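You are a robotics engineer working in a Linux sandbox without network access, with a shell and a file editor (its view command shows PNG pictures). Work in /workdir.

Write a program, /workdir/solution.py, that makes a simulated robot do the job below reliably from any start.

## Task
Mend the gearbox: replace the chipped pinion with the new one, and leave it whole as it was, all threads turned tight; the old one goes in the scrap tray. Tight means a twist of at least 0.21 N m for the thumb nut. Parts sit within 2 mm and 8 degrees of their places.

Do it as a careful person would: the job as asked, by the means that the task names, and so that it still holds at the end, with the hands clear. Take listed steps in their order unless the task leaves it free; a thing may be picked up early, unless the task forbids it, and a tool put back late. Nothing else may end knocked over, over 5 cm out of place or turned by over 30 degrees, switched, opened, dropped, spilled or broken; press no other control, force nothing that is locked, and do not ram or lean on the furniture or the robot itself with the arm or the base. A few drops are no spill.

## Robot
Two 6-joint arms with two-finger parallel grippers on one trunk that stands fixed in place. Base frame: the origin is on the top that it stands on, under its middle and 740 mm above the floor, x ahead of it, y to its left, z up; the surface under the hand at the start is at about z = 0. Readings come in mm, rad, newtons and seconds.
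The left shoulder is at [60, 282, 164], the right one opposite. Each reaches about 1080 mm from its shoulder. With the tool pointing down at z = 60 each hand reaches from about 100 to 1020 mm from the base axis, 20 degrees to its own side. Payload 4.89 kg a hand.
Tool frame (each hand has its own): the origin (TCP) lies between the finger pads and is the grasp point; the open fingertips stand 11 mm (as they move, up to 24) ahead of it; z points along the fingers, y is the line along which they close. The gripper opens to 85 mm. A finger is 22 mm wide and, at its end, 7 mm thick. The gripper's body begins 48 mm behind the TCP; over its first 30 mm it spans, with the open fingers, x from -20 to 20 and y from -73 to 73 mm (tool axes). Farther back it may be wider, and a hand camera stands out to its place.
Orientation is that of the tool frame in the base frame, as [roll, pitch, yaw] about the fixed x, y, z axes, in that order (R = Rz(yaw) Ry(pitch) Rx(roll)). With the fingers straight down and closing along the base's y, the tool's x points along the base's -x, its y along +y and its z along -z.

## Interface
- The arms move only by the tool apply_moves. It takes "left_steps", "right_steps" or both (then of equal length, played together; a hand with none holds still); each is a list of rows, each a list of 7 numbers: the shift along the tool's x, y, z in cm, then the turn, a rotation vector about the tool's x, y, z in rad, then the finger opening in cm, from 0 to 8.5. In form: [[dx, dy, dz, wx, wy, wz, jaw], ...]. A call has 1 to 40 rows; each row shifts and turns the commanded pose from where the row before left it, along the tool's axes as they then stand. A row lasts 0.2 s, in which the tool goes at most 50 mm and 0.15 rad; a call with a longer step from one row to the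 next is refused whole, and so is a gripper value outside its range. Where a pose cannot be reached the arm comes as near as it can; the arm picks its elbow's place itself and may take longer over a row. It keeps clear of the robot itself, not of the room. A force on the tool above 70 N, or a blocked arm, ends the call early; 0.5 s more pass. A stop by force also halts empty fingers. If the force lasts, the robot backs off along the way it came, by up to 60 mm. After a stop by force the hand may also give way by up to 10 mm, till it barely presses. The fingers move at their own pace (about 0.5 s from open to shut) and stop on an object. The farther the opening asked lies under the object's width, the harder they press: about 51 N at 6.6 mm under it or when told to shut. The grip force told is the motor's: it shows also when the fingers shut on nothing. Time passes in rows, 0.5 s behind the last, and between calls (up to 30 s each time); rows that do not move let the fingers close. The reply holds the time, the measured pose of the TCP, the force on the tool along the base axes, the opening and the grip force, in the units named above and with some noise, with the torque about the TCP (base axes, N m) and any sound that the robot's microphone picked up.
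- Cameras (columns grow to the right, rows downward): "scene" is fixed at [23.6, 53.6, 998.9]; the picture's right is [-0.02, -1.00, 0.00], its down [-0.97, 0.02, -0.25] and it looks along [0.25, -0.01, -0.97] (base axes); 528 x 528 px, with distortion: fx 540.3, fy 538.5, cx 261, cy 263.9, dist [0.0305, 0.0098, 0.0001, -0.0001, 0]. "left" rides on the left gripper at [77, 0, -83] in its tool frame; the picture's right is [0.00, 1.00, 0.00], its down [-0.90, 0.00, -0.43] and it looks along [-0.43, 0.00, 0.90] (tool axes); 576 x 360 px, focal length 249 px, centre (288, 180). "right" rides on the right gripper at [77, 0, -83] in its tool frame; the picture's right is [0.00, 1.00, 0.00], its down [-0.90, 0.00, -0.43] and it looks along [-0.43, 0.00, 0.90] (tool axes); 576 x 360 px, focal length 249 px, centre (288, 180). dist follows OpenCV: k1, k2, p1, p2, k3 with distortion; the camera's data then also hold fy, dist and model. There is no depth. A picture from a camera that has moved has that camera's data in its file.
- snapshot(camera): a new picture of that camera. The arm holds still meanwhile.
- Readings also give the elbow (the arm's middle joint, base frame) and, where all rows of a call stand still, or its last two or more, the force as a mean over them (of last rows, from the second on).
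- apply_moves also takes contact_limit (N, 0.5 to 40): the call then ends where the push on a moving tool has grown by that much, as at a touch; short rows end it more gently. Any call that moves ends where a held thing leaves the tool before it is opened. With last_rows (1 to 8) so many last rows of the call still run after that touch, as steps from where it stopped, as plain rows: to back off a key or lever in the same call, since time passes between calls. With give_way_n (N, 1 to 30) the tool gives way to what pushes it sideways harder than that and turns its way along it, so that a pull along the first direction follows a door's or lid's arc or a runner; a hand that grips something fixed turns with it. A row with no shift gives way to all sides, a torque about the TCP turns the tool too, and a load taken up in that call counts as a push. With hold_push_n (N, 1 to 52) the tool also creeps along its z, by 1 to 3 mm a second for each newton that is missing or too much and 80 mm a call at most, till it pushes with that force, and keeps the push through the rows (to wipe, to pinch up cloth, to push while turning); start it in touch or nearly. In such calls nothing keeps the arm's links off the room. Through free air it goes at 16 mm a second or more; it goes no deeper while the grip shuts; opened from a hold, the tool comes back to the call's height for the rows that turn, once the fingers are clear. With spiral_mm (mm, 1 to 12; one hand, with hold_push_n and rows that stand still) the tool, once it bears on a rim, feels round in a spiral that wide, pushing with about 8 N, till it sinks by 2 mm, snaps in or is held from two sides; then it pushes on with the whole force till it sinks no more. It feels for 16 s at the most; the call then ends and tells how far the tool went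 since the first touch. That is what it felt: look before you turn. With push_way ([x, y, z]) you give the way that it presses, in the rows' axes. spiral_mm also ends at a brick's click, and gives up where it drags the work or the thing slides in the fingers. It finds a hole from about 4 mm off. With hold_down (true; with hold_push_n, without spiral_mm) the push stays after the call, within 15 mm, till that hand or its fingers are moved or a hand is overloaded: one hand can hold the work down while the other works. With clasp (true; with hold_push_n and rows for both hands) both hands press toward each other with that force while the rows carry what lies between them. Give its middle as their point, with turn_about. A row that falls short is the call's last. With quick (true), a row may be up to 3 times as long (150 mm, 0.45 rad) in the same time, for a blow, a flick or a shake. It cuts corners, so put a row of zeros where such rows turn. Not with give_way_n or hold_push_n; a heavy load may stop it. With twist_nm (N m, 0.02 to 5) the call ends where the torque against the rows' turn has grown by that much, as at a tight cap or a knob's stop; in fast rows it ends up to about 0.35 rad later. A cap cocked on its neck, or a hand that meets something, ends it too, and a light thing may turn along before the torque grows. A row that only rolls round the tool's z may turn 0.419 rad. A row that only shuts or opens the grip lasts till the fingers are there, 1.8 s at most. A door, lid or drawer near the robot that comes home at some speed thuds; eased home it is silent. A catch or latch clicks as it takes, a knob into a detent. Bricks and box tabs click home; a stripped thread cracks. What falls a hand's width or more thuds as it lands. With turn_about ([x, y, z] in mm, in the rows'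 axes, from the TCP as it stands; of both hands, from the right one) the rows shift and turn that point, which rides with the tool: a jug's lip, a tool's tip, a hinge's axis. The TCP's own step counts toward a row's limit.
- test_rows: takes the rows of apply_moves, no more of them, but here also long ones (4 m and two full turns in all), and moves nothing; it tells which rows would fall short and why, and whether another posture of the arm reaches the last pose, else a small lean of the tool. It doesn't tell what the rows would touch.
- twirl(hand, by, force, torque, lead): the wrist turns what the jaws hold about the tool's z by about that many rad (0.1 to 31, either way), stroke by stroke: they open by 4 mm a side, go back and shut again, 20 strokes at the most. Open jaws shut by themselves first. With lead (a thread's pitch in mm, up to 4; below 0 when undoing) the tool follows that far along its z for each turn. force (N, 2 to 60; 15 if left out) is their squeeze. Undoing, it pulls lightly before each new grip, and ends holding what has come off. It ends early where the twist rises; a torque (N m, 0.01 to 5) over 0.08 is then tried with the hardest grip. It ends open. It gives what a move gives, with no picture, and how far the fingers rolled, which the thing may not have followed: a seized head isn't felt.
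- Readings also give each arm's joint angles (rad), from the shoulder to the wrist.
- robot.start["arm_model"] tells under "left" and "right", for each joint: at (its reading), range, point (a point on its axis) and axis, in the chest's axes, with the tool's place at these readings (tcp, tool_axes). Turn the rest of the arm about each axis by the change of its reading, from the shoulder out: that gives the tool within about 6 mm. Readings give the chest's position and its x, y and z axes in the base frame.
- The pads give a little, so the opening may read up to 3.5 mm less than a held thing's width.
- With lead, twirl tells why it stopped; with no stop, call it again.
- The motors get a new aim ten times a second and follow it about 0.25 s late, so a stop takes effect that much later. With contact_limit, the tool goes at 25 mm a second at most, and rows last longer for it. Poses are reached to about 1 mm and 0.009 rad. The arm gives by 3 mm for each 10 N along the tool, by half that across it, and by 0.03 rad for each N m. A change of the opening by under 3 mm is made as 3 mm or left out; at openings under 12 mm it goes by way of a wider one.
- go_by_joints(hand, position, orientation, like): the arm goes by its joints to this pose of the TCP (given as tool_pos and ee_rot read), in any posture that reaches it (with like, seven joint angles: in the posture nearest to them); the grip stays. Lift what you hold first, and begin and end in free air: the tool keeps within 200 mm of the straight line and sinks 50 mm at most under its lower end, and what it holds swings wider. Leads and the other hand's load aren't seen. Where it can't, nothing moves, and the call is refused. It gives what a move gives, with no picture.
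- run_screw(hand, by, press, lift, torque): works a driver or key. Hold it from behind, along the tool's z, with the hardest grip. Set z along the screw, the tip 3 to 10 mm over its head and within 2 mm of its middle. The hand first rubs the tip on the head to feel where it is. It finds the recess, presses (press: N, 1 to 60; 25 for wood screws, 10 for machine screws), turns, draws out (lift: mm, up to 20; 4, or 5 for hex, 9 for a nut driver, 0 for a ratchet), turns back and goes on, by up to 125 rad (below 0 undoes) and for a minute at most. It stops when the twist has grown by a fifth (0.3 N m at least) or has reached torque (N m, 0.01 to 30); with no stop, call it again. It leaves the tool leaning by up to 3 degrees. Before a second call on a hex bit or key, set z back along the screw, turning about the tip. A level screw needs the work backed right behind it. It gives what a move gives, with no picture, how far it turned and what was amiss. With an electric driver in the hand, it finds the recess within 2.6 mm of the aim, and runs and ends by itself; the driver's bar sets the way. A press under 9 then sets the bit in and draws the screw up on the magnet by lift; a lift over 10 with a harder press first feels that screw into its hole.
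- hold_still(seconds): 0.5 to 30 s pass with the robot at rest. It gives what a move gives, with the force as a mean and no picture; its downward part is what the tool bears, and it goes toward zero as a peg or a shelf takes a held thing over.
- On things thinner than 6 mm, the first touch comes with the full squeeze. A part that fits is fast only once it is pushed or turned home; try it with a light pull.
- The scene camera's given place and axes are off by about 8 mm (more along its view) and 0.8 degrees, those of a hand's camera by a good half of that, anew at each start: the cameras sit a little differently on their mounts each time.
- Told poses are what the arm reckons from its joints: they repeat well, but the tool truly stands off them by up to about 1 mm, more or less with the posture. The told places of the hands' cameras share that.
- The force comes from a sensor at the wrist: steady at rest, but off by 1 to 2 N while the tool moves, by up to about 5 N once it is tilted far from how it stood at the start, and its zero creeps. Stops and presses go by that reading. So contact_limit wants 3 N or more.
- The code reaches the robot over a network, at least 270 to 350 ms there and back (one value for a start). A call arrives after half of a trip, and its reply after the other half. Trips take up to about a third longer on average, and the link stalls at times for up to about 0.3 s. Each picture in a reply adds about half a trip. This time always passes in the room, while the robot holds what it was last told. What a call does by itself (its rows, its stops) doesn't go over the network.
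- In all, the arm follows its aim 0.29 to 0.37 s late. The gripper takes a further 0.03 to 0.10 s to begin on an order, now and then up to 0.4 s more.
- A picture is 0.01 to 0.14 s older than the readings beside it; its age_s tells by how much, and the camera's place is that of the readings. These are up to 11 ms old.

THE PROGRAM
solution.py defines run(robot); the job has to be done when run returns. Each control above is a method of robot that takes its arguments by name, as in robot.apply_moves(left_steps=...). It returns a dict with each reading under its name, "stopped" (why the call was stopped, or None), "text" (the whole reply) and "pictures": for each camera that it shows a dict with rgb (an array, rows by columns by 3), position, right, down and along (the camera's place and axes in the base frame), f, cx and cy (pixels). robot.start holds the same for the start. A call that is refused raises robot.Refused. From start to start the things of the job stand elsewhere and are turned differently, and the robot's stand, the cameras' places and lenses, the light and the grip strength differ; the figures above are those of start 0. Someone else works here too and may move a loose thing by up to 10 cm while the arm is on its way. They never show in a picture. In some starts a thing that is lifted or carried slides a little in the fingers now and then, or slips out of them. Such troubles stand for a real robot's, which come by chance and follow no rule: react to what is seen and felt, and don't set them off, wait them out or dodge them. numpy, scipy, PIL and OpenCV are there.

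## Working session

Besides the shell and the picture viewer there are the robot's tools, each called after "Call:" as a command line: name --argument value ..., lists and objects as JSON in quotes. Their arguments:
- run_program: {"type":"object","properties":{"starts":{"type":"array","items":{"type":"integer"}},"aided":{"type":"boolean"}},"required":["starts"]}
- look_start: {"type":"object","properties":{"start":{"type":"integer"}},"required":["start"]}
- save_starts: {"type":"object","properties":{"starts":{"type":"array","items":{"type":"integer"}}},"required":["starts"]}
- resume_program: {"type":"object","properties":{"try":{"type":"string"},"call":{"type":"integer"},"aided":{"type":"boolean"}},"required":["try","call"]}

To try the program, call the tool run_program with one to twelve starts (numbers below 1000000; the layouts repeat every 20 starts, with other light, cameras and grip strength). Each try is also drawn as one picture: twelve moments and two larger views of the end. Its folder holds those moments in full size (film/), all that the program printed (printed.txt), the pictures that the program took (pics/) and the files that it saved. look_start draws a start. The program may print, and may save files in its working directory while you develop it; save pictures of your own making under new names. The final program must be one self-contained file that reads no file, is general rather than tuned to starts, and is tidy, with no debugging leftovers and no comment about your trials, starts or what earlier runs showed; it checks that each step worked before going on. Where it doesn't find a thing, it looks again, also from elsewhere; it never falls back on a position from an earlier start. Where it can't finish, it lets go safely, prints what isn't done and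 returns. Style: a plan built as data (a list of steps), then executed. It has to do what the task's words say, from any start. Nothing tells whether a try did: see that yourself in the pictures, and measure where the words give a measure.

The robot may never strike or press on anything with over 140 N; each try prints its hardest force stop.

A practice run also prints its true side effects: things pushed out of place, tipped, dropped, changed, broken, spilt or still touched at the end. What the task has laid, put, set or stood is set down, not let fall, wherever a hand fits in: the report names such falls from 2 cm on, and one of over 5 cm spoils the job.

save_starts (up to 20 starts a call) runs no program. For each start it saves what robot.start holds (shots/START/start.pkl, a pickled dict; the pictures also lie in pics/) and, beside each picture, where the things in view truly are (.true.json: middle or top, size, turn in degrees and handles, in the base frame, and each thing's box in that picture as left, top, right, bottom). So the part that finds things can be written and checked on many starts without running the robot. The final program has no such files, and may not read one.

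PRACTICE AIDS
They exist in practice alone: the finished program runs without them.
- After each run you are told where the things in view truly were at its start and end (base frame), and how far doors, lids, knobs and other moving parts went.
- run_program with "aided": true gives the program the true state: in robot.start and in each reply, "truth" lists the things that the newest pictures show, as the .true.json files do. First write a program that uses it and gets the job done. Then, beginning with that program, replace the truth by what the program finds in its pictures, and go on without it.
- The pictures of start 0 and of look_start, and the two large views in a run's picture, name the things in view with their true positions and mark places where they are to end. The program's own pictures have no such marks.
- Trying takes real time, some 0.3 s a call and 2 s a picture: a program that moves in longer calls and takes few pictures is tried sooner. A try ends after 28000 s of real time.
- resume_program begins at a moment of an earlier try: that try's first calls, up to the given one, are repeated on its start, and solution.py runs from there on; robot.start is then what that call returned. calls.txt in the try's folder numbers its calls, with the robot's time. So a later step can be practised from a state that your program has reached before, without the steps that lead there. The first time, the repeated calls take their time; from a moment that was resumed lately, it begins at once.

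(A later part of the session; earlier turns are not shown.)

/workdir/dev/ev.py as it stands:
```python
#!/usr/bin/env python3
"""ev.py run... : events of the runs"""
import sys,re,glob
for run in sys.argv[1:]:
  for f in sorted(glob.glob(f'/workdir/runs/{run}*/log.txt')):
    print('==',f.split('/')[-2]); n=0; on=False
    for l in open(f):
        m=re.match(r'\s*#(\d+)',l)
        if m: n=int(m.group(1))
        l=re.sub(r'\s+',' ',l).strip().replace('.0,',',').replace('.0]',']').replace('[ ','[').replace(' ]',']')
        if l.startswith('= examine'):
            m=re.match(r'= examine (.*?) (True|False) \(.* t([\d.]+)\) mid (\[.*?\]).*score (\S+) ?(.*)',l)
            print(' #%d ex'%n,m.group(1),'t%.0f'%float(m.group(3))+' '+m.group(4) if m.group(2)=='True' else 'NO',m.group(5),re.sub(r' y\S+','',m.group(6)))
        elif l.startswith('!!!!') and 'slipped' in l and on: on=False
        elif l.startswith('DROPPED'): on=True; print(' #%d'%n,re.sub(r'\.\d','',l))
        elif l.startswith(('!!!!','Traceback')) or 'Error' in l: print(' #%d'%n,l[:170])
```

```bash
cd /workdir/dev; ./ev.py 024; ls ../runs | tail -10; grep -n -i "stopped\|hardest" ../runs/024_start33/log.txt | head -40
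```

```text
== 024_start32
 #114 DROPPED new pinion (229 44 140 y33 t0)
 #125 ex new pinion NO 0.23 TRUE [288, 120, 30] t0
 #137 ex new pinion t0 [170.8 -112.6 14.] 0.77 TRUE [171, -114, 14] t0
 #210 DROPPED right nut (253 18 127 y103 t0)
 #221 ex right nut t47 [273.3 -41.7 12.8] 0.94 TRUE [273, -42, 13] t46
 #240 ex right nut t0 [221.4 -88.4 10.5] 0.98 TRUE [221, -89, 11] t0
 #280 DROPPED knob (271 154 129 y0 t0)
 #291 ex knob t1 [266. 154.1 31.4] 0.49 TRUE [266, 153, 32] t0
 #291 !!!! Could not put the knob back: the knob has fallen into the gearbox.
 #302 ex knob t1 [266.1 154.1 31.4] 0.5 TRUE [266, 153, 32] t0
 #302 !!!! Could not put the knob back: the knob has fallen into the gearbox.
 #313 ex knob t1 [265.8 154.1 31.7] 0.48 TRUE [266, 153, 32] t0
 #313 !!!! Could not put the knob back: the knob has fallen into the gearbox.
 #383 ex knob t2 [265.8 154.2 31.9] 0.91 TRUE [266, 153, 32] t0
 #401 ex knob t0 [145.5 -135.6 14.] 0.99 TRUE [145, -136, 14] t0
 #517 !!!! The gearbox is mended.
== 024_start33
 #24 DROPPED knob (338 215 134 y0 t0)
 #35 ex knob NO 0.07 
 #47 ex knob NO 0.0 
 #59 ex knob t178 [435.8 450.5 14.3] 0.91 
 #87 ex knob t90 [432.8 449.5 21.1] 0.85 TRUE [433, 450, 21] t90
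 #105 ex knob t0 [415.6 539.3 14.] 0.97 TRUE [416, 540, 14] t0
 #133 DROPPED left nut (306 223 127 y134 t0)
 #144 ex left nut NO 0.02 TRUE [300, 25, 87] t0
 #156 ex left nut NO 0.0 TRUE [300, 25, 87] t0
 #174 ex left nut NO 0.0 TRUE [300, 25, 87] t0
 #189 ex left nut NO 0.06 TRUE [300, 25, 87] t0
 #200 ex left nut NO 0.16 TRUE [300, 25, 87] t0
 #217 ex left nut NO 0.02 TRUE [300, 25, 87] t0
 #217 !!!! Could not undo the left nut: the left nut is not to be seen.
 #228 ex left nut NO 0.04 TRUE [300, 25, 87] t0
 #240 ex left nut NO 0.0 TRUE [300, 25, 87] t0
 #258 ex left nut NO 0.0 TRUE [300, 25, 87] t0
 #273 ex left nut NO 0.08 TRUE [300, 25, 87] t0
 #284 ex left nut NO 0.16 TRUE [300, 25, 87] t0
 #301 ex left nut NO 0.02 TRUE [300, 25, 87] t0
 #301 !!!! Could not undo the left nut: the left nut is not to be seen.
 #312 ex left nut NO 0.03 TRUE [300, 25, 87] t0
 #324 ex left nut NO 0.0 TRUE [300, 25, 87] t0
 #342 ex left nut NO 0.0 TRUE [300, 25, 87] t0
 #357 ex left nut NO 0.06 TRUE [300, 25, 87] t0
 #368 ex left nut NO 0.2 TRUE [300, 25, 87] t0
 #385 ex left nut NO 0.02 TRUE [300, 25, 87] t0
 #385 !!!! Could not undo the left nut: the left nut is not to be seen.
 #387 !!!! Not done: undo the left nut; undo the right nut; lift the bridge off; find the pins; lift the spider off; find the chipped pinion; put the chipped pinion in the scra
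== 024_start34
 #24 DROPPED knob (314 122 133 y0 t0)
 #35 ex knob t142 [368.5 122.6 39.4] 0.85 TRUE [369, 122, 40] t142
 #110 ex knob t89 [388.2 434.3 21.1] 0.8 TRUE [389, 434, 21] t90
 #129 ex knob t0 [493.3 436.9 14.] 0.94 TRUE [494, 436, 14] t0
 #214 DROPPED chipped pinion (268 12 130 y52 t0)
 #228 ex chipped pinion t33 [253.7 -2.5 40.5] 0.76 TRUE [254, -3, 41] t33
 #246 ex chipped pinion t0 [130. 90.6 14.] 0.73 TRUE [130, 90, 14] t0
 #269 DROPPED new pinion (310 -36 140 y31 t0)
 #280 ex new pinion NO 0.3 TRUE [337, 70, 30] t0
 #292 ex new pinion t137 [396.2 -258.4 17.] 0.9 TRUE [397, -259, 17] t135
 #310 ex new pinion t138 [370.2 -137.6 16.6] 0.92 TRUE [371, -139, 17] t137
 #329 ex new pinion t0 [433.1 -196.7 14.] 0.76 TRUE [434, -198, 14] t0
 #448 !!!! The gearbox is mended.
== 024_start35
 #24 DROPPED knob (335 15 134 y0 t0)
 #35 ex knob t178 [389.4 -32.3 13.9] 0.97 TRUE [390, -33, 14] t180
 #60 ex knob t90 [383. -91.1 20.6] 0.85 TRUE [384, -91, 21] t90
 #78 ex knob t0 [385.2 -179.8 14.] 1.0 TRUE [386, -180, 14] t0
 #105 DROPPED left nut (304 228 127 y134 t0)
 #116 ex left nut NO 0.06 
 #128 ex left nut NO 0.0 
 #137 ex left nut t180 [306.3 358.7 10.6] 0.94 
 #166 ex left nut t89 [389.1 479.6 15.8] 0.9 TRUE [390, 480, 15] t90
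 #184 ex left nut t0 [475.2 493.8 10.5] 0.94 TRUE [476, 494, 11] t0
 #211 DROPPED right nut (306 21 126 y108 t0)
 #222 ex right nut NO 0.08 TRUE [500, -65, 11] t180
 #234 ex right nut t180 [499.4 -65.4 10.2] 0.95 TRUE [500, -65, 11] t180
 #273 ex right nut t90 [444.3 -58.5 14.7] 0.98 TRUE [445, -59, 15] t90
 #291 ex right nut t0 [459.9 -134.6 10.5] 0.97 TRUE [461, -135, 11] t0
 #326 DROPPED spider (338 210 131 y0 t0)
 #337 ex spider t18 [347. 218.1 32.1] 0.94 TRUE [356, 214, 31] t17
 #355 ex spider t0 [535. 629.5 10.] 0.99 TRUE [532, 621, 10] t0
 #489 DROPPED knob (302 65 132 y-32 t0)
 #500 ex knob t0 [301.1 65.6 89.9] 0.98 TRUE [302, 66, 90] t0
 #518 ex knob t0 [234.4 -59.7 14.] 1.0 TRUE [235, -60, 14] t0
 #536 !!!! The gearbox is mended.
== 024_start36
 #87 DROPPED spider (306 150 134 y-0 t0)
 #98 ex spider t4 [306.3 147.1 41.9] 0.92 TRUE [315, 145, 41] t4
 #116 ex spider t0 [385.4 509.8 10.] 0.98 TRUE [394, 508, 10] t0
 #152 DROPPED new pinion (289 32 140 y34 t0)
 #163 ex new pinion NO 0.29 TRUE [338, 120, 30] t0
 #175 ex new pinion t0 [148.7 -77.8 14.] 0.81 TRUE [148, -78, 14] t0
 #290 !!!! The gearbox is mended.
== 024_start37
 #42 DROPPED left nut (259 178 126 y121 t0)
 #53 ex left nut NO 0.01 TRUE [250, -25, 87] t0
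 #65 ex left nut NO 0.36 TRUE [250, -25, 87] t0
 #80 ex left nut NO 0.0 TRUE [250, -25, 87] t0
 #92 ex left nut NO 0.22 TRUE [250, -25, 87] t0
 #117 ex left nut NO 0.03 TRUE [250, -25, 87] t0
 #117 !!!! Could not undo the left nut: the left nut is not to be seen.
 #128 ex left nut NO 0.04 TRUE [250, -25, 87] t0
 #140 ex left nut NO 0.35 TRUE [250, -25, 87] t0
 #155 ex left nut NO 0.0 TRUE [250, -25, 87] t0
 #167 ex left nut NO 0.25 TRUE [250, -25, 87] t0
 #192 ex left nut NO 0.03 TRUE [250, -25, 87] t0
 #192 !!!! Could not undo the left nut: the left nut is not to be seen.
 #203 ex left nut NO 0.01 TRUE [250, -25, 87] t0
 #215 ex left nut NO 0.37 TRUE [250, -25, 87] t0
 #230 ex left nut NO 0.0 TRUE [250, -25, 87] t0
 #242 ex left nut NO 0.22 TRUE [250, -25, 87] t0
 #267 ex left nut NO 0.03 TRUE [250, -25, 87] t0
 #267 !!!! Could not undo the left nut: the left nut is not to be seen.
 #269 !!!! Not done: undo the left nut; undo the right nut; lift the bridge off; find the pins; lift the spider off; find the chipped pinion; put the chipped pinion in the scra
== 024_start45
 #25 DROPPED knob (312 18 134 y0 t0)
 #36 ex knob NO 0.05 TRUE [320, -127, 21] t90
 #48 ex knob t90 [320.6 -127.8 21.] 0.76 TRUE [320, -127, 21] t90
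 #66 ex knob t0 [325.4 -120.2 14.] 0.98 TRUE [325, -120, 14] t0
 #123 DROPPED bridge (318 177 127 y-73 t0)
 #134 ex bridge t1 [377.7 179.9 20.9] 0.89 TRUE [378, 180, 21] t0
 #152 ex bridge t0 [400.8 434.5 5.] 0.96 TRUE [401, 435, 5] t0
 #176 DROPPED spider (306 189 133 y-0 t0)
 #187 ex spider t178 [403.9 178.6 12.2] 0.81 TRUE [408, 187, 11] t177
 #205 ex spider t180 [401. 645. 11.6] 0.93 TRUE [407, 653, 10] t180
 #223 ex spider t0 [557.5 645.7 10.] 0.97 TRUE [562, 654, 10] t0
 #241 ex spider t0 [595.1 555.6 10.] 0.97 TRUE [599, 564, 10] t0
 #264 DROPPED chipped pinion (265 18 139 y46 t0)
 #278 ex chipped pinion t1 [257.7 15.4 29.5] 0.77 TRUE [258, 16, 30] t0
 #296 ex chipped pinion t0 [400.3 -195.5 14.] 0.74 TRUE [400, -195, 14] t0
 #319 DROPPED new pinion (272 65 141 y47 t0)
 #330 ex new pinion t22 [258.7 31.4 38.7] 0.83 TRUE [259, 32, 38] t23
 #348 ex new pinion t0 [219. -91.3 14.] 0.83 TRUE [219, -91, 14] t0
 #454 DROPPED knob (338 45 134 y-34 t0)
 #465 ex knob NO 0.07 TRUE [395, -100, 16] t47
 #477 ex knob t46 [395.6 -100.9 16.3] 0.94 TRUE [395, -100, 16] t47
 #495 ex knob t0 [354.9 -44.6 14.] 0.99 TRUE [355, -44, 14] t0
 #513 !!!! The gearbox is mended.
== 024_start47
 #87 DROPPED spider (314 145 134 y-0 t0)
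 #98 ex spider t56 [324.2 148.6 51.4] 0.95 TRUE [333, 144, 50] t56
 #116 ex spider t0 [549.9 555.4 10.] 0.98 TRUE [560, 552, 10] t0
 #138 DROPPED chipped pinion (290 57 140 y52 t0)
 #152 ex chipped pinion t27 [316.8 82.1 39.4] 0.9 TRUE [317, 82, 40] t27
 #170 ex chipped pinion t0 [460.5 269.8 14.] 0.78 TRUE [461, 269, 14] t0
 #193 DROPPED new pinion (241 36 99 y36 t0)
 #204 ex new pinion t175 [242.8 38.9 19.3] 0.83 TRUE [243, 38, 33] t6
 #222 ex new pinion t0 [169.5 -152.5 14.] 0.86 TRUE [170, -153, 14] t0
 #241 DROPPED spider (309 154 134 y-53 t0)
 #252 ex spider NO 0.47 TRUE [314, 149, 60] t58
 #264 ex spider NO 0.28 TRUE [314, 149, 60] t58
 #279 ex spider NO 0.3 TRUE [314, 149, 60] t58
 #293 ex spider NO 0.3 TRUE [314, 149, 60] t58
 #302 ex spider t58 [313.9 154.1 52.5] 0.89 TRUE [314, 149, 60] t58
 #320 ex spider t0 [445.3 196. 10.] 0.99 TRUE [443, 187, 10] t0
 #414 DROPPED knob (304 132 129 y-0 t0)
 #425 ex knob NO 0.09 TRUE [535, 546, 21] t90
 #448 ex knob t90 [534.5 545.9 21.1] 0.85 TRUE [535, 546, 21] t90
 #466 ex knob t0 [323.1 675.2 14.] 0.98 TRUE [324, 675, 14] t0
 #484 !!!! The gearbox is mended.
023_start50
023_start51
024_start32
024_start33
024_start34
024_start35
024_start36
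024_start37
024_start45
024_start47
43:  #40 t85 move<look_from<look_at n20  (655.1 -129.1 141.8 y-155.8 t22.1) F [  1.6  -8.2 -22.7] T0.05 w85.1 g0 stops so far: 1, the hardest at 243 N | stopped in row 20 (left hand): the force on the tool passed its limit at 243 N (the readings are from after the stop); the commanded pose is now the measured one
45:  #43 t91 move<look_from<look_at n21  (662.4 -144.5 273.7 y-32.6 t17.6) F [ 0.4 -0.8  0.7] T0.01 w85.1 g0 stops so far: 1, the hardest at 243 N
47:  #46 t96 move<look_from<look_at n18  (660.8 -144.1 149.9 y86.3 t0.1) F [ 0.2 -0.4  0.4] T0.00 w85.1 g0 stops so far: 1, the hardest at 243 N
50:  #49 t103 move<look_from<look_at n21  (332.5 209.8 258.6 y75.2 t0.1) F [ 0.3 -0.2  0.1] T0.00 w85.1 g0 stops so far: 1, the hardest at 243 N
52:  #52 t109 move<look_from<look_at n24  (433.0 442.2 150.6 y-95.5 t0.2) F [ 0.  -0.1  0.3] T-0.01 w85.1 g0 stops so far: 1, the hardest at 243 N
54:  #55 t115 move<look_from<look_at n17  (432.7 442.1 149.0 y24.3 t0.1) F [ 0.1 -0.3 -0.2] T0.00 w85.1 g0 stops so far: 1, the hardest at 243 N
56:  #58 t120 move<look_from<look_at n18  (432.6 442.3 150.2 y144.5 t0.3) F [0.2 0.  0. ] T-0.01 w85.1 g0 stops so far: 1, the hardest at 243 N
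59:  #61 t138 play<move<_move n33  (442.1 426.8 45.8 y-73.7 t58.2) F [ 0.   0.2 -0.6] T0.00 w49.0 g0 stops so far: 1, the hardest at 243 N
60:  #62 t141 play<move<_move n9 {'contact_limit': 5} (438.2 440.8 21.6 y-73.3 t58.1) F [-0.4  0.2 -0.3] T-0.08 w49.0 g0 stops so far: 1, the hardest at 243 N
61:  #63 t143 play<seize<g n1  (438.3 440.8 21.8 y-73.4 t58.1) F [-0.4  0.4 -0.1] T-0.08 w42.2 g49 stops so far: 1, the hardest at 243 N
63:  #75 t152 play<move<_move n17  (426.9 456.5 68.8 y-62.9 t29.9) F [ 0.6 -1.5  1. ] T0.01 w42.2 g49 stops so far: 1, the hardest at 243 N
66:  #77 t156 play<set_down<park n15 {'contact_limit': 3} (426.8 456.2 31.0 y-60.7 t32.9) F [ 0.1 -1.3  1.7] T0.06 w42.2 g49 stops so far: 1, the hardest at 243 N | stopped in row 13 (left hand): the force on the tool changed by as much as was asked; the commanded pose now lies on the row's line, as far along as the tool got
67:  #78 t158 play<release<set_down n5  (425.7 456.0 63.1 y-60.7 t32.9) F [ 0.5 -1.6  1.2] T0.02 w54.3 g0 stops so far: 1, the hardest at 243 N
68:  #80 t161 move<look_from<look_at n10  (431.3 450.1 150.3 y-94.1 t0.3) F [ 0.1 -0.1  0.2] T0.00 w85.1 g0 stops so far: 1, the hardest at 243 N
70:  #83 t166 move<look_from<look_at n17  (430.5 449.6 148.9 y25.8 t0.3) F [ 0.2  0.  -0.2] T0.00 w85.1 g0 stops so far: 1, the hardest at 243 N
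72:  #86 t172 move<look_from<look_at n17  (430.5 449.3 149.6 y145.7 t0.2) F [ 0.2  0.  -0.2] T0.01 w85.1 g0 stops so far: 1, the hardest at 243 N
75:  #89 t182 play<move<_move n9  (444.6 432.1 58.7 y116.7 t40.2) F [-0.5  0.8  0.2] T-0.01 w49.0 g0 stops so far: 1, the hardest at 243 N
76:  #90 t185 play<move<_move n10 {'contact_limit': 5} (439.3 440.9 30.8 y116.6 t40.2) F [-0.4  0.8  0.1] T0.00 w49.0 g0 stops so far: 1, the hardest at 243 N
77:  #91 t187 play<seize<g n1  (439.4 440.7 31.0 y116.4 t40.1) F [-0.3  0.8  0.4] T0.02 w41.4 g48 stops so far: 1, the hardest at 243 N
79:  #93 t192 play<move<_move n18  (407.9 546.5 63.3 y142.2 t49.8) F [ 0.5 -2.7  0.8] T0.20 w41.4 g49 stops so far: 1, the hardest at 243 N
82:  #95 t196 play<set_down<park n15 {'contact_limit': 3} (408.0 545.5 25.9 y142.0 t49.9) F [ 0.8 -2.7  1.7] T0.20 w41.4 g49 stops so far: 1, the hardest at 243 N | stopped in row 12 (left hand): the force on the tool changed by as much as was asked; the commanded pose now lies on the row's line, as far along as the tool got
83:  #96 t198 play<release<set_down n5  (408.1 544.6 58.0 y142.0 t49.8) F [ 0.7 -2.9  0.9] T0.20 w54.3 g0 stops so far: 1, the hardest at 243 N
84:  #98 t206 move<look_from<look_at n34  (415.1 539.1 150.2 y-80.3 t0.4) F [ 0.7 -0.2  0. ] T0.02 w85.1 g0 stops so far: 1, the hardest at 243 N
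86:  #101 t211 move<look_from<look_at n17  (415.1 539.5 149.8 y39.7 t0.5) F [ 0.2 -0.2  0. ] T-0.01 w85.1 g0 stops so far: 1, the hardest at 243 N
88:  #104 t216 move<look_from<look_at n17  (414.1 539.4 149.5 y159.5 t0.5) F [ 0.1 -0.1 -0.1] T-0.01 w85.1 g0 stops so far: 1, the hardest at 243 N
91:  #107 t224 play<move<_move n9  (415.8 539.3 58.5 y118.4 t0.3) F [-0.1 -0.1  0.3] T0.00 w54.3 g0 stops so far: 1, the hardest at 243 N
94:  #109 t227 play<move<_move n10 {'contact_limit': 5} (415.6 539.1 25.3 y117.9 t0.3) F [ 0.3 -0.4  0.7] T0.00 w54.3 g0 stops so far: 1, the hardest at 243 N
95:  #110 t230 play<seize<g n1  (415.7 539.2 25.5 y118.0 t0.3) F [ 0.2 -0.3  0.7] T0.01 w41.0 g49 stops so far: 1, the hardest at 243 N
99:  #113 t233 play<move<_move n8  (505.7 584.5 63.6 y117.9 t0.1) F [ 0.2 -0.5 -0.3] T0.00 w41.0 g48 stops so far: 1, the hardest at 243 N
102:  #115 t237 play<set_down<park n15 {'contact_limit': 3} (505.1 584.9 25.5 y117.9 t0.1) F [ 0.4 -0.2  0.8] T0.01 w41.0 g49 stops so far: 1, the hardest at 243 N | stopped in row 13 (left hand): the force on the tool changed by as much as was asked; the commanded pose now lies on the row's line, as far along as the tool got
103:  #116 t239 play<release<set_down n5  (504.7 584.7 57.7 y117.9 t0.1) F [ 0.3 -0.1 -0.1] T-0.03 w54.7 g0 stops so far: 1, the hardest at 243 N
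107:  #118 t249 play<move<_move n40  (299.9 214.3 128.7 y-165.6 t0.4) F [0.1 0.3 0.3] T-0.01 w42.9 g0 stops so far: 1, the hardest at 243 N
108:  #119 t250 play<move<_move n2  (300.0 214.4 116.4 y-165.5 t0.4) F [ 0.2 -0.1  0.2] T0.01 w42.9 g0 stops so far: 1, the hardest at 243 N
109:  #120 t252 play<move<_move n6 {'contact_limit': 5} (299.3 214.4 102.0 y-165.5 t0.3) F [ 0.5 -0.5  0.4] T0.01 w42.9 g0 stops so far: 1, the hardest at 243 N
110:  #121 t254 play<seize<g n1  (299.3 214.7 102.1 y-165.5 t0.3) F [0.1 1.1 1. ] T-0.04 w28.9 g49 stops so far: 1, the hardest at 243 N
114:  #123 t259 play<holds_by_thread<unscrew n18  (299.6 215.1 103.1 y135.0 t0.2) F [  4.3   3.1 -10.7] T-0.01 w28.9 g49 stops so far: 1, the hardest at 243 N
115:  #124 t267 play<holds_by_thread<unscrew n34  (299.4 215.3 104.1 y134.9 t0.2) F [  4.    3.3 -10.8] T-0.01 w28.9 g49 stops so far: 1, the hardest at 243 N
116:  #125 t276 play<holds_by_thread<unscrew n34  (299.6 215.3 105.5 y134.9 t0.1) F [  3.9   3.1 -10.2] T-0.02 w28.9 g48 stops so far: 1, the hardest at 243 N
117:  #126 t284 play<holds_by_thread<unscrew n34  (299.4 215.5 106.7 y134.8 t0.2) F [ 3.9  2.9 -7.5] T0.00 w28.9 g49 stops so far: 1, the hardest at 243 N
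118:  #127 t293 play<holds_by_thread<unscrew n34  (299.6 214.9 108.0 y135.0 t0.3) F [ 4.2  2.8 -7. ] T-0.03 w28.9 g49 stops so far: 1, the hardest at 243 N
```

```bash
cd /workdir/dev; wc -l src/*; cat src/10_geometry.py src/20_shapes.py
```

```text
  122 src/10_geometry.py
  122 src/20_shapes.py
  301 src/30_vision.py
  117 src/40_arm.py
   54 src/50_bench.py
  782 src/60_job.py
 1498 total
import itertools
import re
from contextlib import suppress
from dataclasses import dataclass, field

import cv2
import numpy as np
from scipy.spatial.transform import Rotation


# ---------------------------------------------------------------------------------------------------------------------
# Geometry. Poses are 4 x 4 matrices; lengths are in mm and angles in degrees unless a name says otherwise.

DOWN = np.diag([-1.0, 1.0, -1.0, 1.0])


def pose(x=0.0, y=0.0, z=0.0, about_x=0.0, about_y=0.0, yaw=0.0):
    matrix = np.eye(4)
    matrix[:3, :3] = cv2.Rodrigues(np.radians([about_x, about_y, yaw]))[0]
    matrix[:3, 3] = x, y, z
    return matrix


def inverse(matrix):
    return np.linalg.inv(matrix)


def apply(matrix, points):
    return np.asarray(points, float) @ matrix[:3, :3].T + matrix[:3, 3]


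def yaw_of(matrix):
    return np.degrees(np.arctan2(matrix[1, 0] - matrix[0, 1], matrix[0, 0] + matrix[1, 1]))


def tilt_of(matrix):
    return np.degrees(np.arccos(np.clip(matrix[2, 2], -1, 1)))


def raised(matrix, by):
    return pose(z=by) @ matrix


def hand_at(x, y, z, yaw=0.0):
    return pose(x, y, z, yaw=yaw) @ DOWN


def wrap(angle, period=360.0):
    return (angle + period / 2) % period - period / 2


def heading(angle):
    return np.stack([np.cos(np.radians(angle)), np.sin(np.radians(angle))], -1)


def unit(vectors):
    return vectors / (np.linalg.norm(vectors, axis=-1, keepdims=True) + 1e-9)


def at_height(outline, z):
    return np.c_[outline, np.full(len(outline), float(z))]


def circle(radius, centre=(0, 0), corners=32):
    return heading(np.arange(corners) * 360 / corners) * radius + centre


def rectangle(half_x, half_y, centre=(0, 0)):
    return np.array([[1, -1], [1, 1], [-1, 1], [-1, -1]]) * [half_x, half_y] + np.asarray(centre, float)


def rounded(half_x, half_y, radius):
    return np.vstack([circle(radius, corner, 12) for corner in rectangle(half_x - radius, half_y - radius)])


def prism(outline, bottom, top):
    return np.vstack([at_height(outline, bottom), at_height(outline, top)])


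def repeated(solid, count):
    return [apply(pose(yaw=360 * k / count), solid) for k in range(count)]


def fluted(crest, valley, flutes, bottom, top):
    half = 180 / flutes
    wedge = np.array([[0, 0], heading(-half) * valley, [crest, 0], heading(half) * valley])
    return repeated(prism(wedge, bottom, top), flutes)


def along_outline(corners, lengths, spacing):
    """Evenly spread points on a closed outline, and for each the number of its side."""
    counts = np.maximum(1, np.round(lengths / spacing)).astype(int)
    side = np.repeat(np.arange(len(corners)), counts)
    share = (np.arange(len(side)) - (np.cumsum(counts) - counts)[side] + 0.5) / counts[side]
    return corners[side] + share[:, None] * (np.roll(corners, -1, 0) - corners)[side], side


def fingertip(opening):
    """How far the fingertips stand ahead of the TCP."""
    return np.sqrt(57 ** 2 - (opening / 2 - 6.3) ** 2) - 33


def hand_boxes(opening):
    """The fingers, their links, the body and the camera as (low corner, high corner) in the tool frame."""
    tip, inner = fingertip(opening), opening / 2
    finger = [((-11.5, inner, tip - 38), (11.5, inner + 8, tip)),
              ((-8, inner, tip - 38), (8, inner + 13, tip - 12)),
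              ((-14, inner + 2, tip - 55), (14, inner + 24, tip - 36)),
              ((-20, inner + 4, -80), (20, inner + 32, tip - 50))]
    mirrored = [((lo[0], -hi[1], lo[2]), (hi[0], -lo[1], hi[2])) for lo, hi in finger]
    body = [((-20, -64, -80), (20, 64, -48)), ((-50, -64, -260), (50, 64, -76)), ((20, -28, -128), (106, 28, -66))]
    return np.array(finger + mirrored + body, float)


def hand_cloud(*openings):
    """Points that fill the lower part of the hand, at each of these openings, in the tool frame."""
    grids = []
    for low, high in np.vstack([hand_boxes(opening) for opening in openings]):
        axes = [np.linspace(a, b, int((b - a) / step) + 2) for a, b, step in zip(low, high, (10, 10, 25))]
        grids.append(np.stack(np.meshgrid(*axes), -1).reshape(-1, 3))
    return np.unique(np.vstack(grids), axis=0)


# ---------------------------------------------------------------------------------------------------------------------
# The things of the job, each in its own frame: the origin in the middle of its foot, z up.

@dataclass
class Rim:
    """An edge on the foot (z = 0) or on a face that looks up, inside which a colour channel reads higher than outside."""
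    outline: np.ndarray
    z: float
    channel: str


@dataclass
class Grip:
    """How a standing thing is taken: the width between the pads, the TCP's height over the foot, and the yaws that suit."""
    width: float
    height: float
    yaws: range = range(0, 360, 15)


@dataclass
class Pinch:
    """How a fallen thing can be taken: the width between the pads, points midway between them, and the hand's turns."""
    width: float
    centres: list
    yaws: range = range(0, 360, 15)
    pitches: range = range(-180, 180, 10)
    roll: float = 0.0
    depths: tuple = (10, 5)

    def tools(self, depth):
        """The hand's poses with the fingertips so far past those points, and the pads square on them or a little aside."""
        turns = [pose(yaw=yaw) @ pose(about_x=self.roll) @ pose(about_y=pitch) @ hand_at(aside, 0, fingertip(self.width) - depth)
                 for yaw in self.yaws for pitch in self.pitches for aside in (0, 6, -6)]
        return [pose(*centre) @ turn for centre in self.centres for turn in turns]


@dataclass(eq=False)
class Shape:
    """A union of convex solids. Let go at under the first of its rests it falls onto its foot; at the other tilts it stays."""
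    channel: str
    period: float
    solids: list
    rims: list = field(default_factory=list)
    grip: Grip = None
    pinches: list = None
    rests: tuple = (10, 180)
    outlined: bool = True
    foot_channel: str = None
    walls: list = None
    blank: object = None

    def __post_init__(self):
        self.corners = np.vstack(self.solids)
        self.height, self.radius = self.corners[:, 2].max(), np.linalg.norm(self.corners[:, :2], axis=1).max()
        self.middle = np.array([0, 0, self.height / 2])
        hull = cv2.convexHull(self.corners[:, :2].astype(np.float32))[:, 0]
        outline = along_outline(hull, np.linalg.norm(np.roll(hull, -1, 0) - hull, axis=1), 8.0)[0]
        self.cloud = prism(np.vstack([outline, outline / 2, [[0, 0]]]), 0, self.height)

    @property
    def round(self):
        return self.period <= 30

    def lowest(self, placed):
        return apply(placed, self.corners)[:, 2].min()


def hole(radius, z, centre=(0, 0), channel='dark'):
    return Rim(circle(radius, centre, 20), z, channel)


def pinches(diameter, heights, length, neck, neck_height):
    """For a round thing: across its widest part at these heights, or else by its end faces, or from the end of its neck."""
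    along = 0 if neck_height > length / 2 else 180
    return [Pinch(diameter, [(0, 0, z) for z in heights]),
            Pinch(length, [(0, 0, length / 2)], range(0, 360, 180), roll=90, depths=(10, 5, 0)),
            Pinch(neck, [(0, 0, neck_height)], pitches=range(along - 10, along + 11, 10), depths=(5,))]


def pinion(channel, rims):
    flanks = [[19, -2.1], [22.3, -2], [24.8, -0.8], [24.8, 0.8], [22.3, 2], [19, 2.1]]
    tooth = np.vstack([prism(flanks, 2.5, 12.5), prism([[19, 0], [24.7, 0]], 0, 14)])
    hub, rims = prism(circle(11), 14, 28), [*rims, hole(5, 0)]
    return Shape(channel, 20, [prism(circle(19.3), 0, 14), hub, *repeated(tooth, 18)], rims, Grip(21.5, 39.5),
                 pinches(49, (7.5, 12), 28, 21.5, 22), (48, 136, 180),
                 blank=Shape(channel, 20, [prism(circle(23), 1, 13), hub], rims))


PIN_CIRCLE, POST_DISTANCE = 37.5, 95.0
POSTS = [(0, POST_DISTANCE), (0, -POST_DISTANCE)]
PINION_SEAT, SPIDER_SEAT, BRIDGE_SEAT, NUT_SEAT, KNOB_SEAT = 16.0, 44.0, 66.0, 76.0, 80.0
PIN_TOP, STUD_TOP, SHAFT_TOP, TRAY_FLOOR = 56.0, 90.0, 92.0, 4.0
THREAD_PITCH = 1.25

PLATE = Shape('blue', 180, [prism(rectangle(88.2, 125.2), 0, 16)], [Rim(rectangle(88.2, 125.2), 16, 'blue')], outlined=False)
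RING = repeated(prism([[57, -15.3], [75, -20.1], [75, 20.1], [57, 15.3]], 0, 34), 12)
HOUSING = [*PLATE.solids, *RING, prism(circle(60), 0, 30), prism(circle(6), 0, SHAFT_TOP),
           *(prism(circle(11, post), 0, BRIDGE_SEAT) for post in POSTS), *(prism(circle(4, post), 0, STUD_TOP) for post in POSTS)]
PIN = prism(circle(4.5), 0, PIN_TOP - PINION_SEAT)
KNOB = Shape('yellow', 22.5, [prism(circle(11), 0, 12.5), *fluted(20.9, 19.5, 16, 12.5, 28)], [hole(2, 28), hole(5, 0)],
             Grip(41.5, 26), pinches(41.5, (13, 17, 21, 25), 28, 22, 4.5), (18, 47, 90, 180))
NUT = Shape('green', 30, [prism(circle(8), 0, 7.4), *fluted(14.9, 14, 12, 7.4, 21)],
            [hole(4.4, 21), hole(4.5, 0), hole(9, 0, channel='brown')],
            Grip(29.5, 26), pinches(29.5, (8, 12, 16, 20.5), 21, 16, 0), (18, 90, 180), foot_channel='brown')
BRIDGE = Shape('light', 180, [prism(rectangle(15, 110), 0, 10)],
               [Rim(rectangle(15.1, 110.1), 10, 'light'), hole(7.5, 10), *(hole(5.5, 10, post) for post in POSTS)],
               Grip(30, 24.5, range(90, 360, 180)),
               [Pinch(30, [(0, y, z) for y in (0, 25, -25, 50, -50) for z in (7, 11)], range(90, 360, 180), range(-30, 31, 10))],
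               outlined=False)
SPIDER = Shape('red', 120, [prism(circle(13.9), 0, 20), *repeated(prism(circle(9.1, (PIN_CIRCLE, 0), 20), 0, 6.5), 3),
                            *repeated(prism(rectangle(12, 4.75, (20, 0)), 0.5, 6), 3)],
               [hole(6.6, 20), hole(6.6, 0)], Grip(28, 31, range(0, 360, 60)),
               [Pinch(28, [(0, 0, 17.5)], range(0, 360, 60), range(1)),
                *(Pinch(18.2, [(*heading(arm) * PIN_CIRCLE, z) for z in (3, 7)], range(arm, arm + 360, 180)) for arm in (0, 120, 240))],
               (68, 180))
PINION = pinion('cream', [hole(6.5, 28, channel='yellow'), hole(5, 28, channel='blue')])
CHIPPED = pinion('brown', [hole(5, 28)])
TRAY = Shape('red', 180, [np.vstack([at_height(rounded(59, 49, 7), 0), at_height(rounded(60, 50, 7), 30)])],
             walls=[prism(rectangle(60, 50), 0, TRAY_FLOOR), *repeated(prism(rectangle(3, 50, (57, 0)), 0, 30), 2),
                    *repeated(prism(rectangle(60, 3, (0, 47)), 0, 30), 2)])
```

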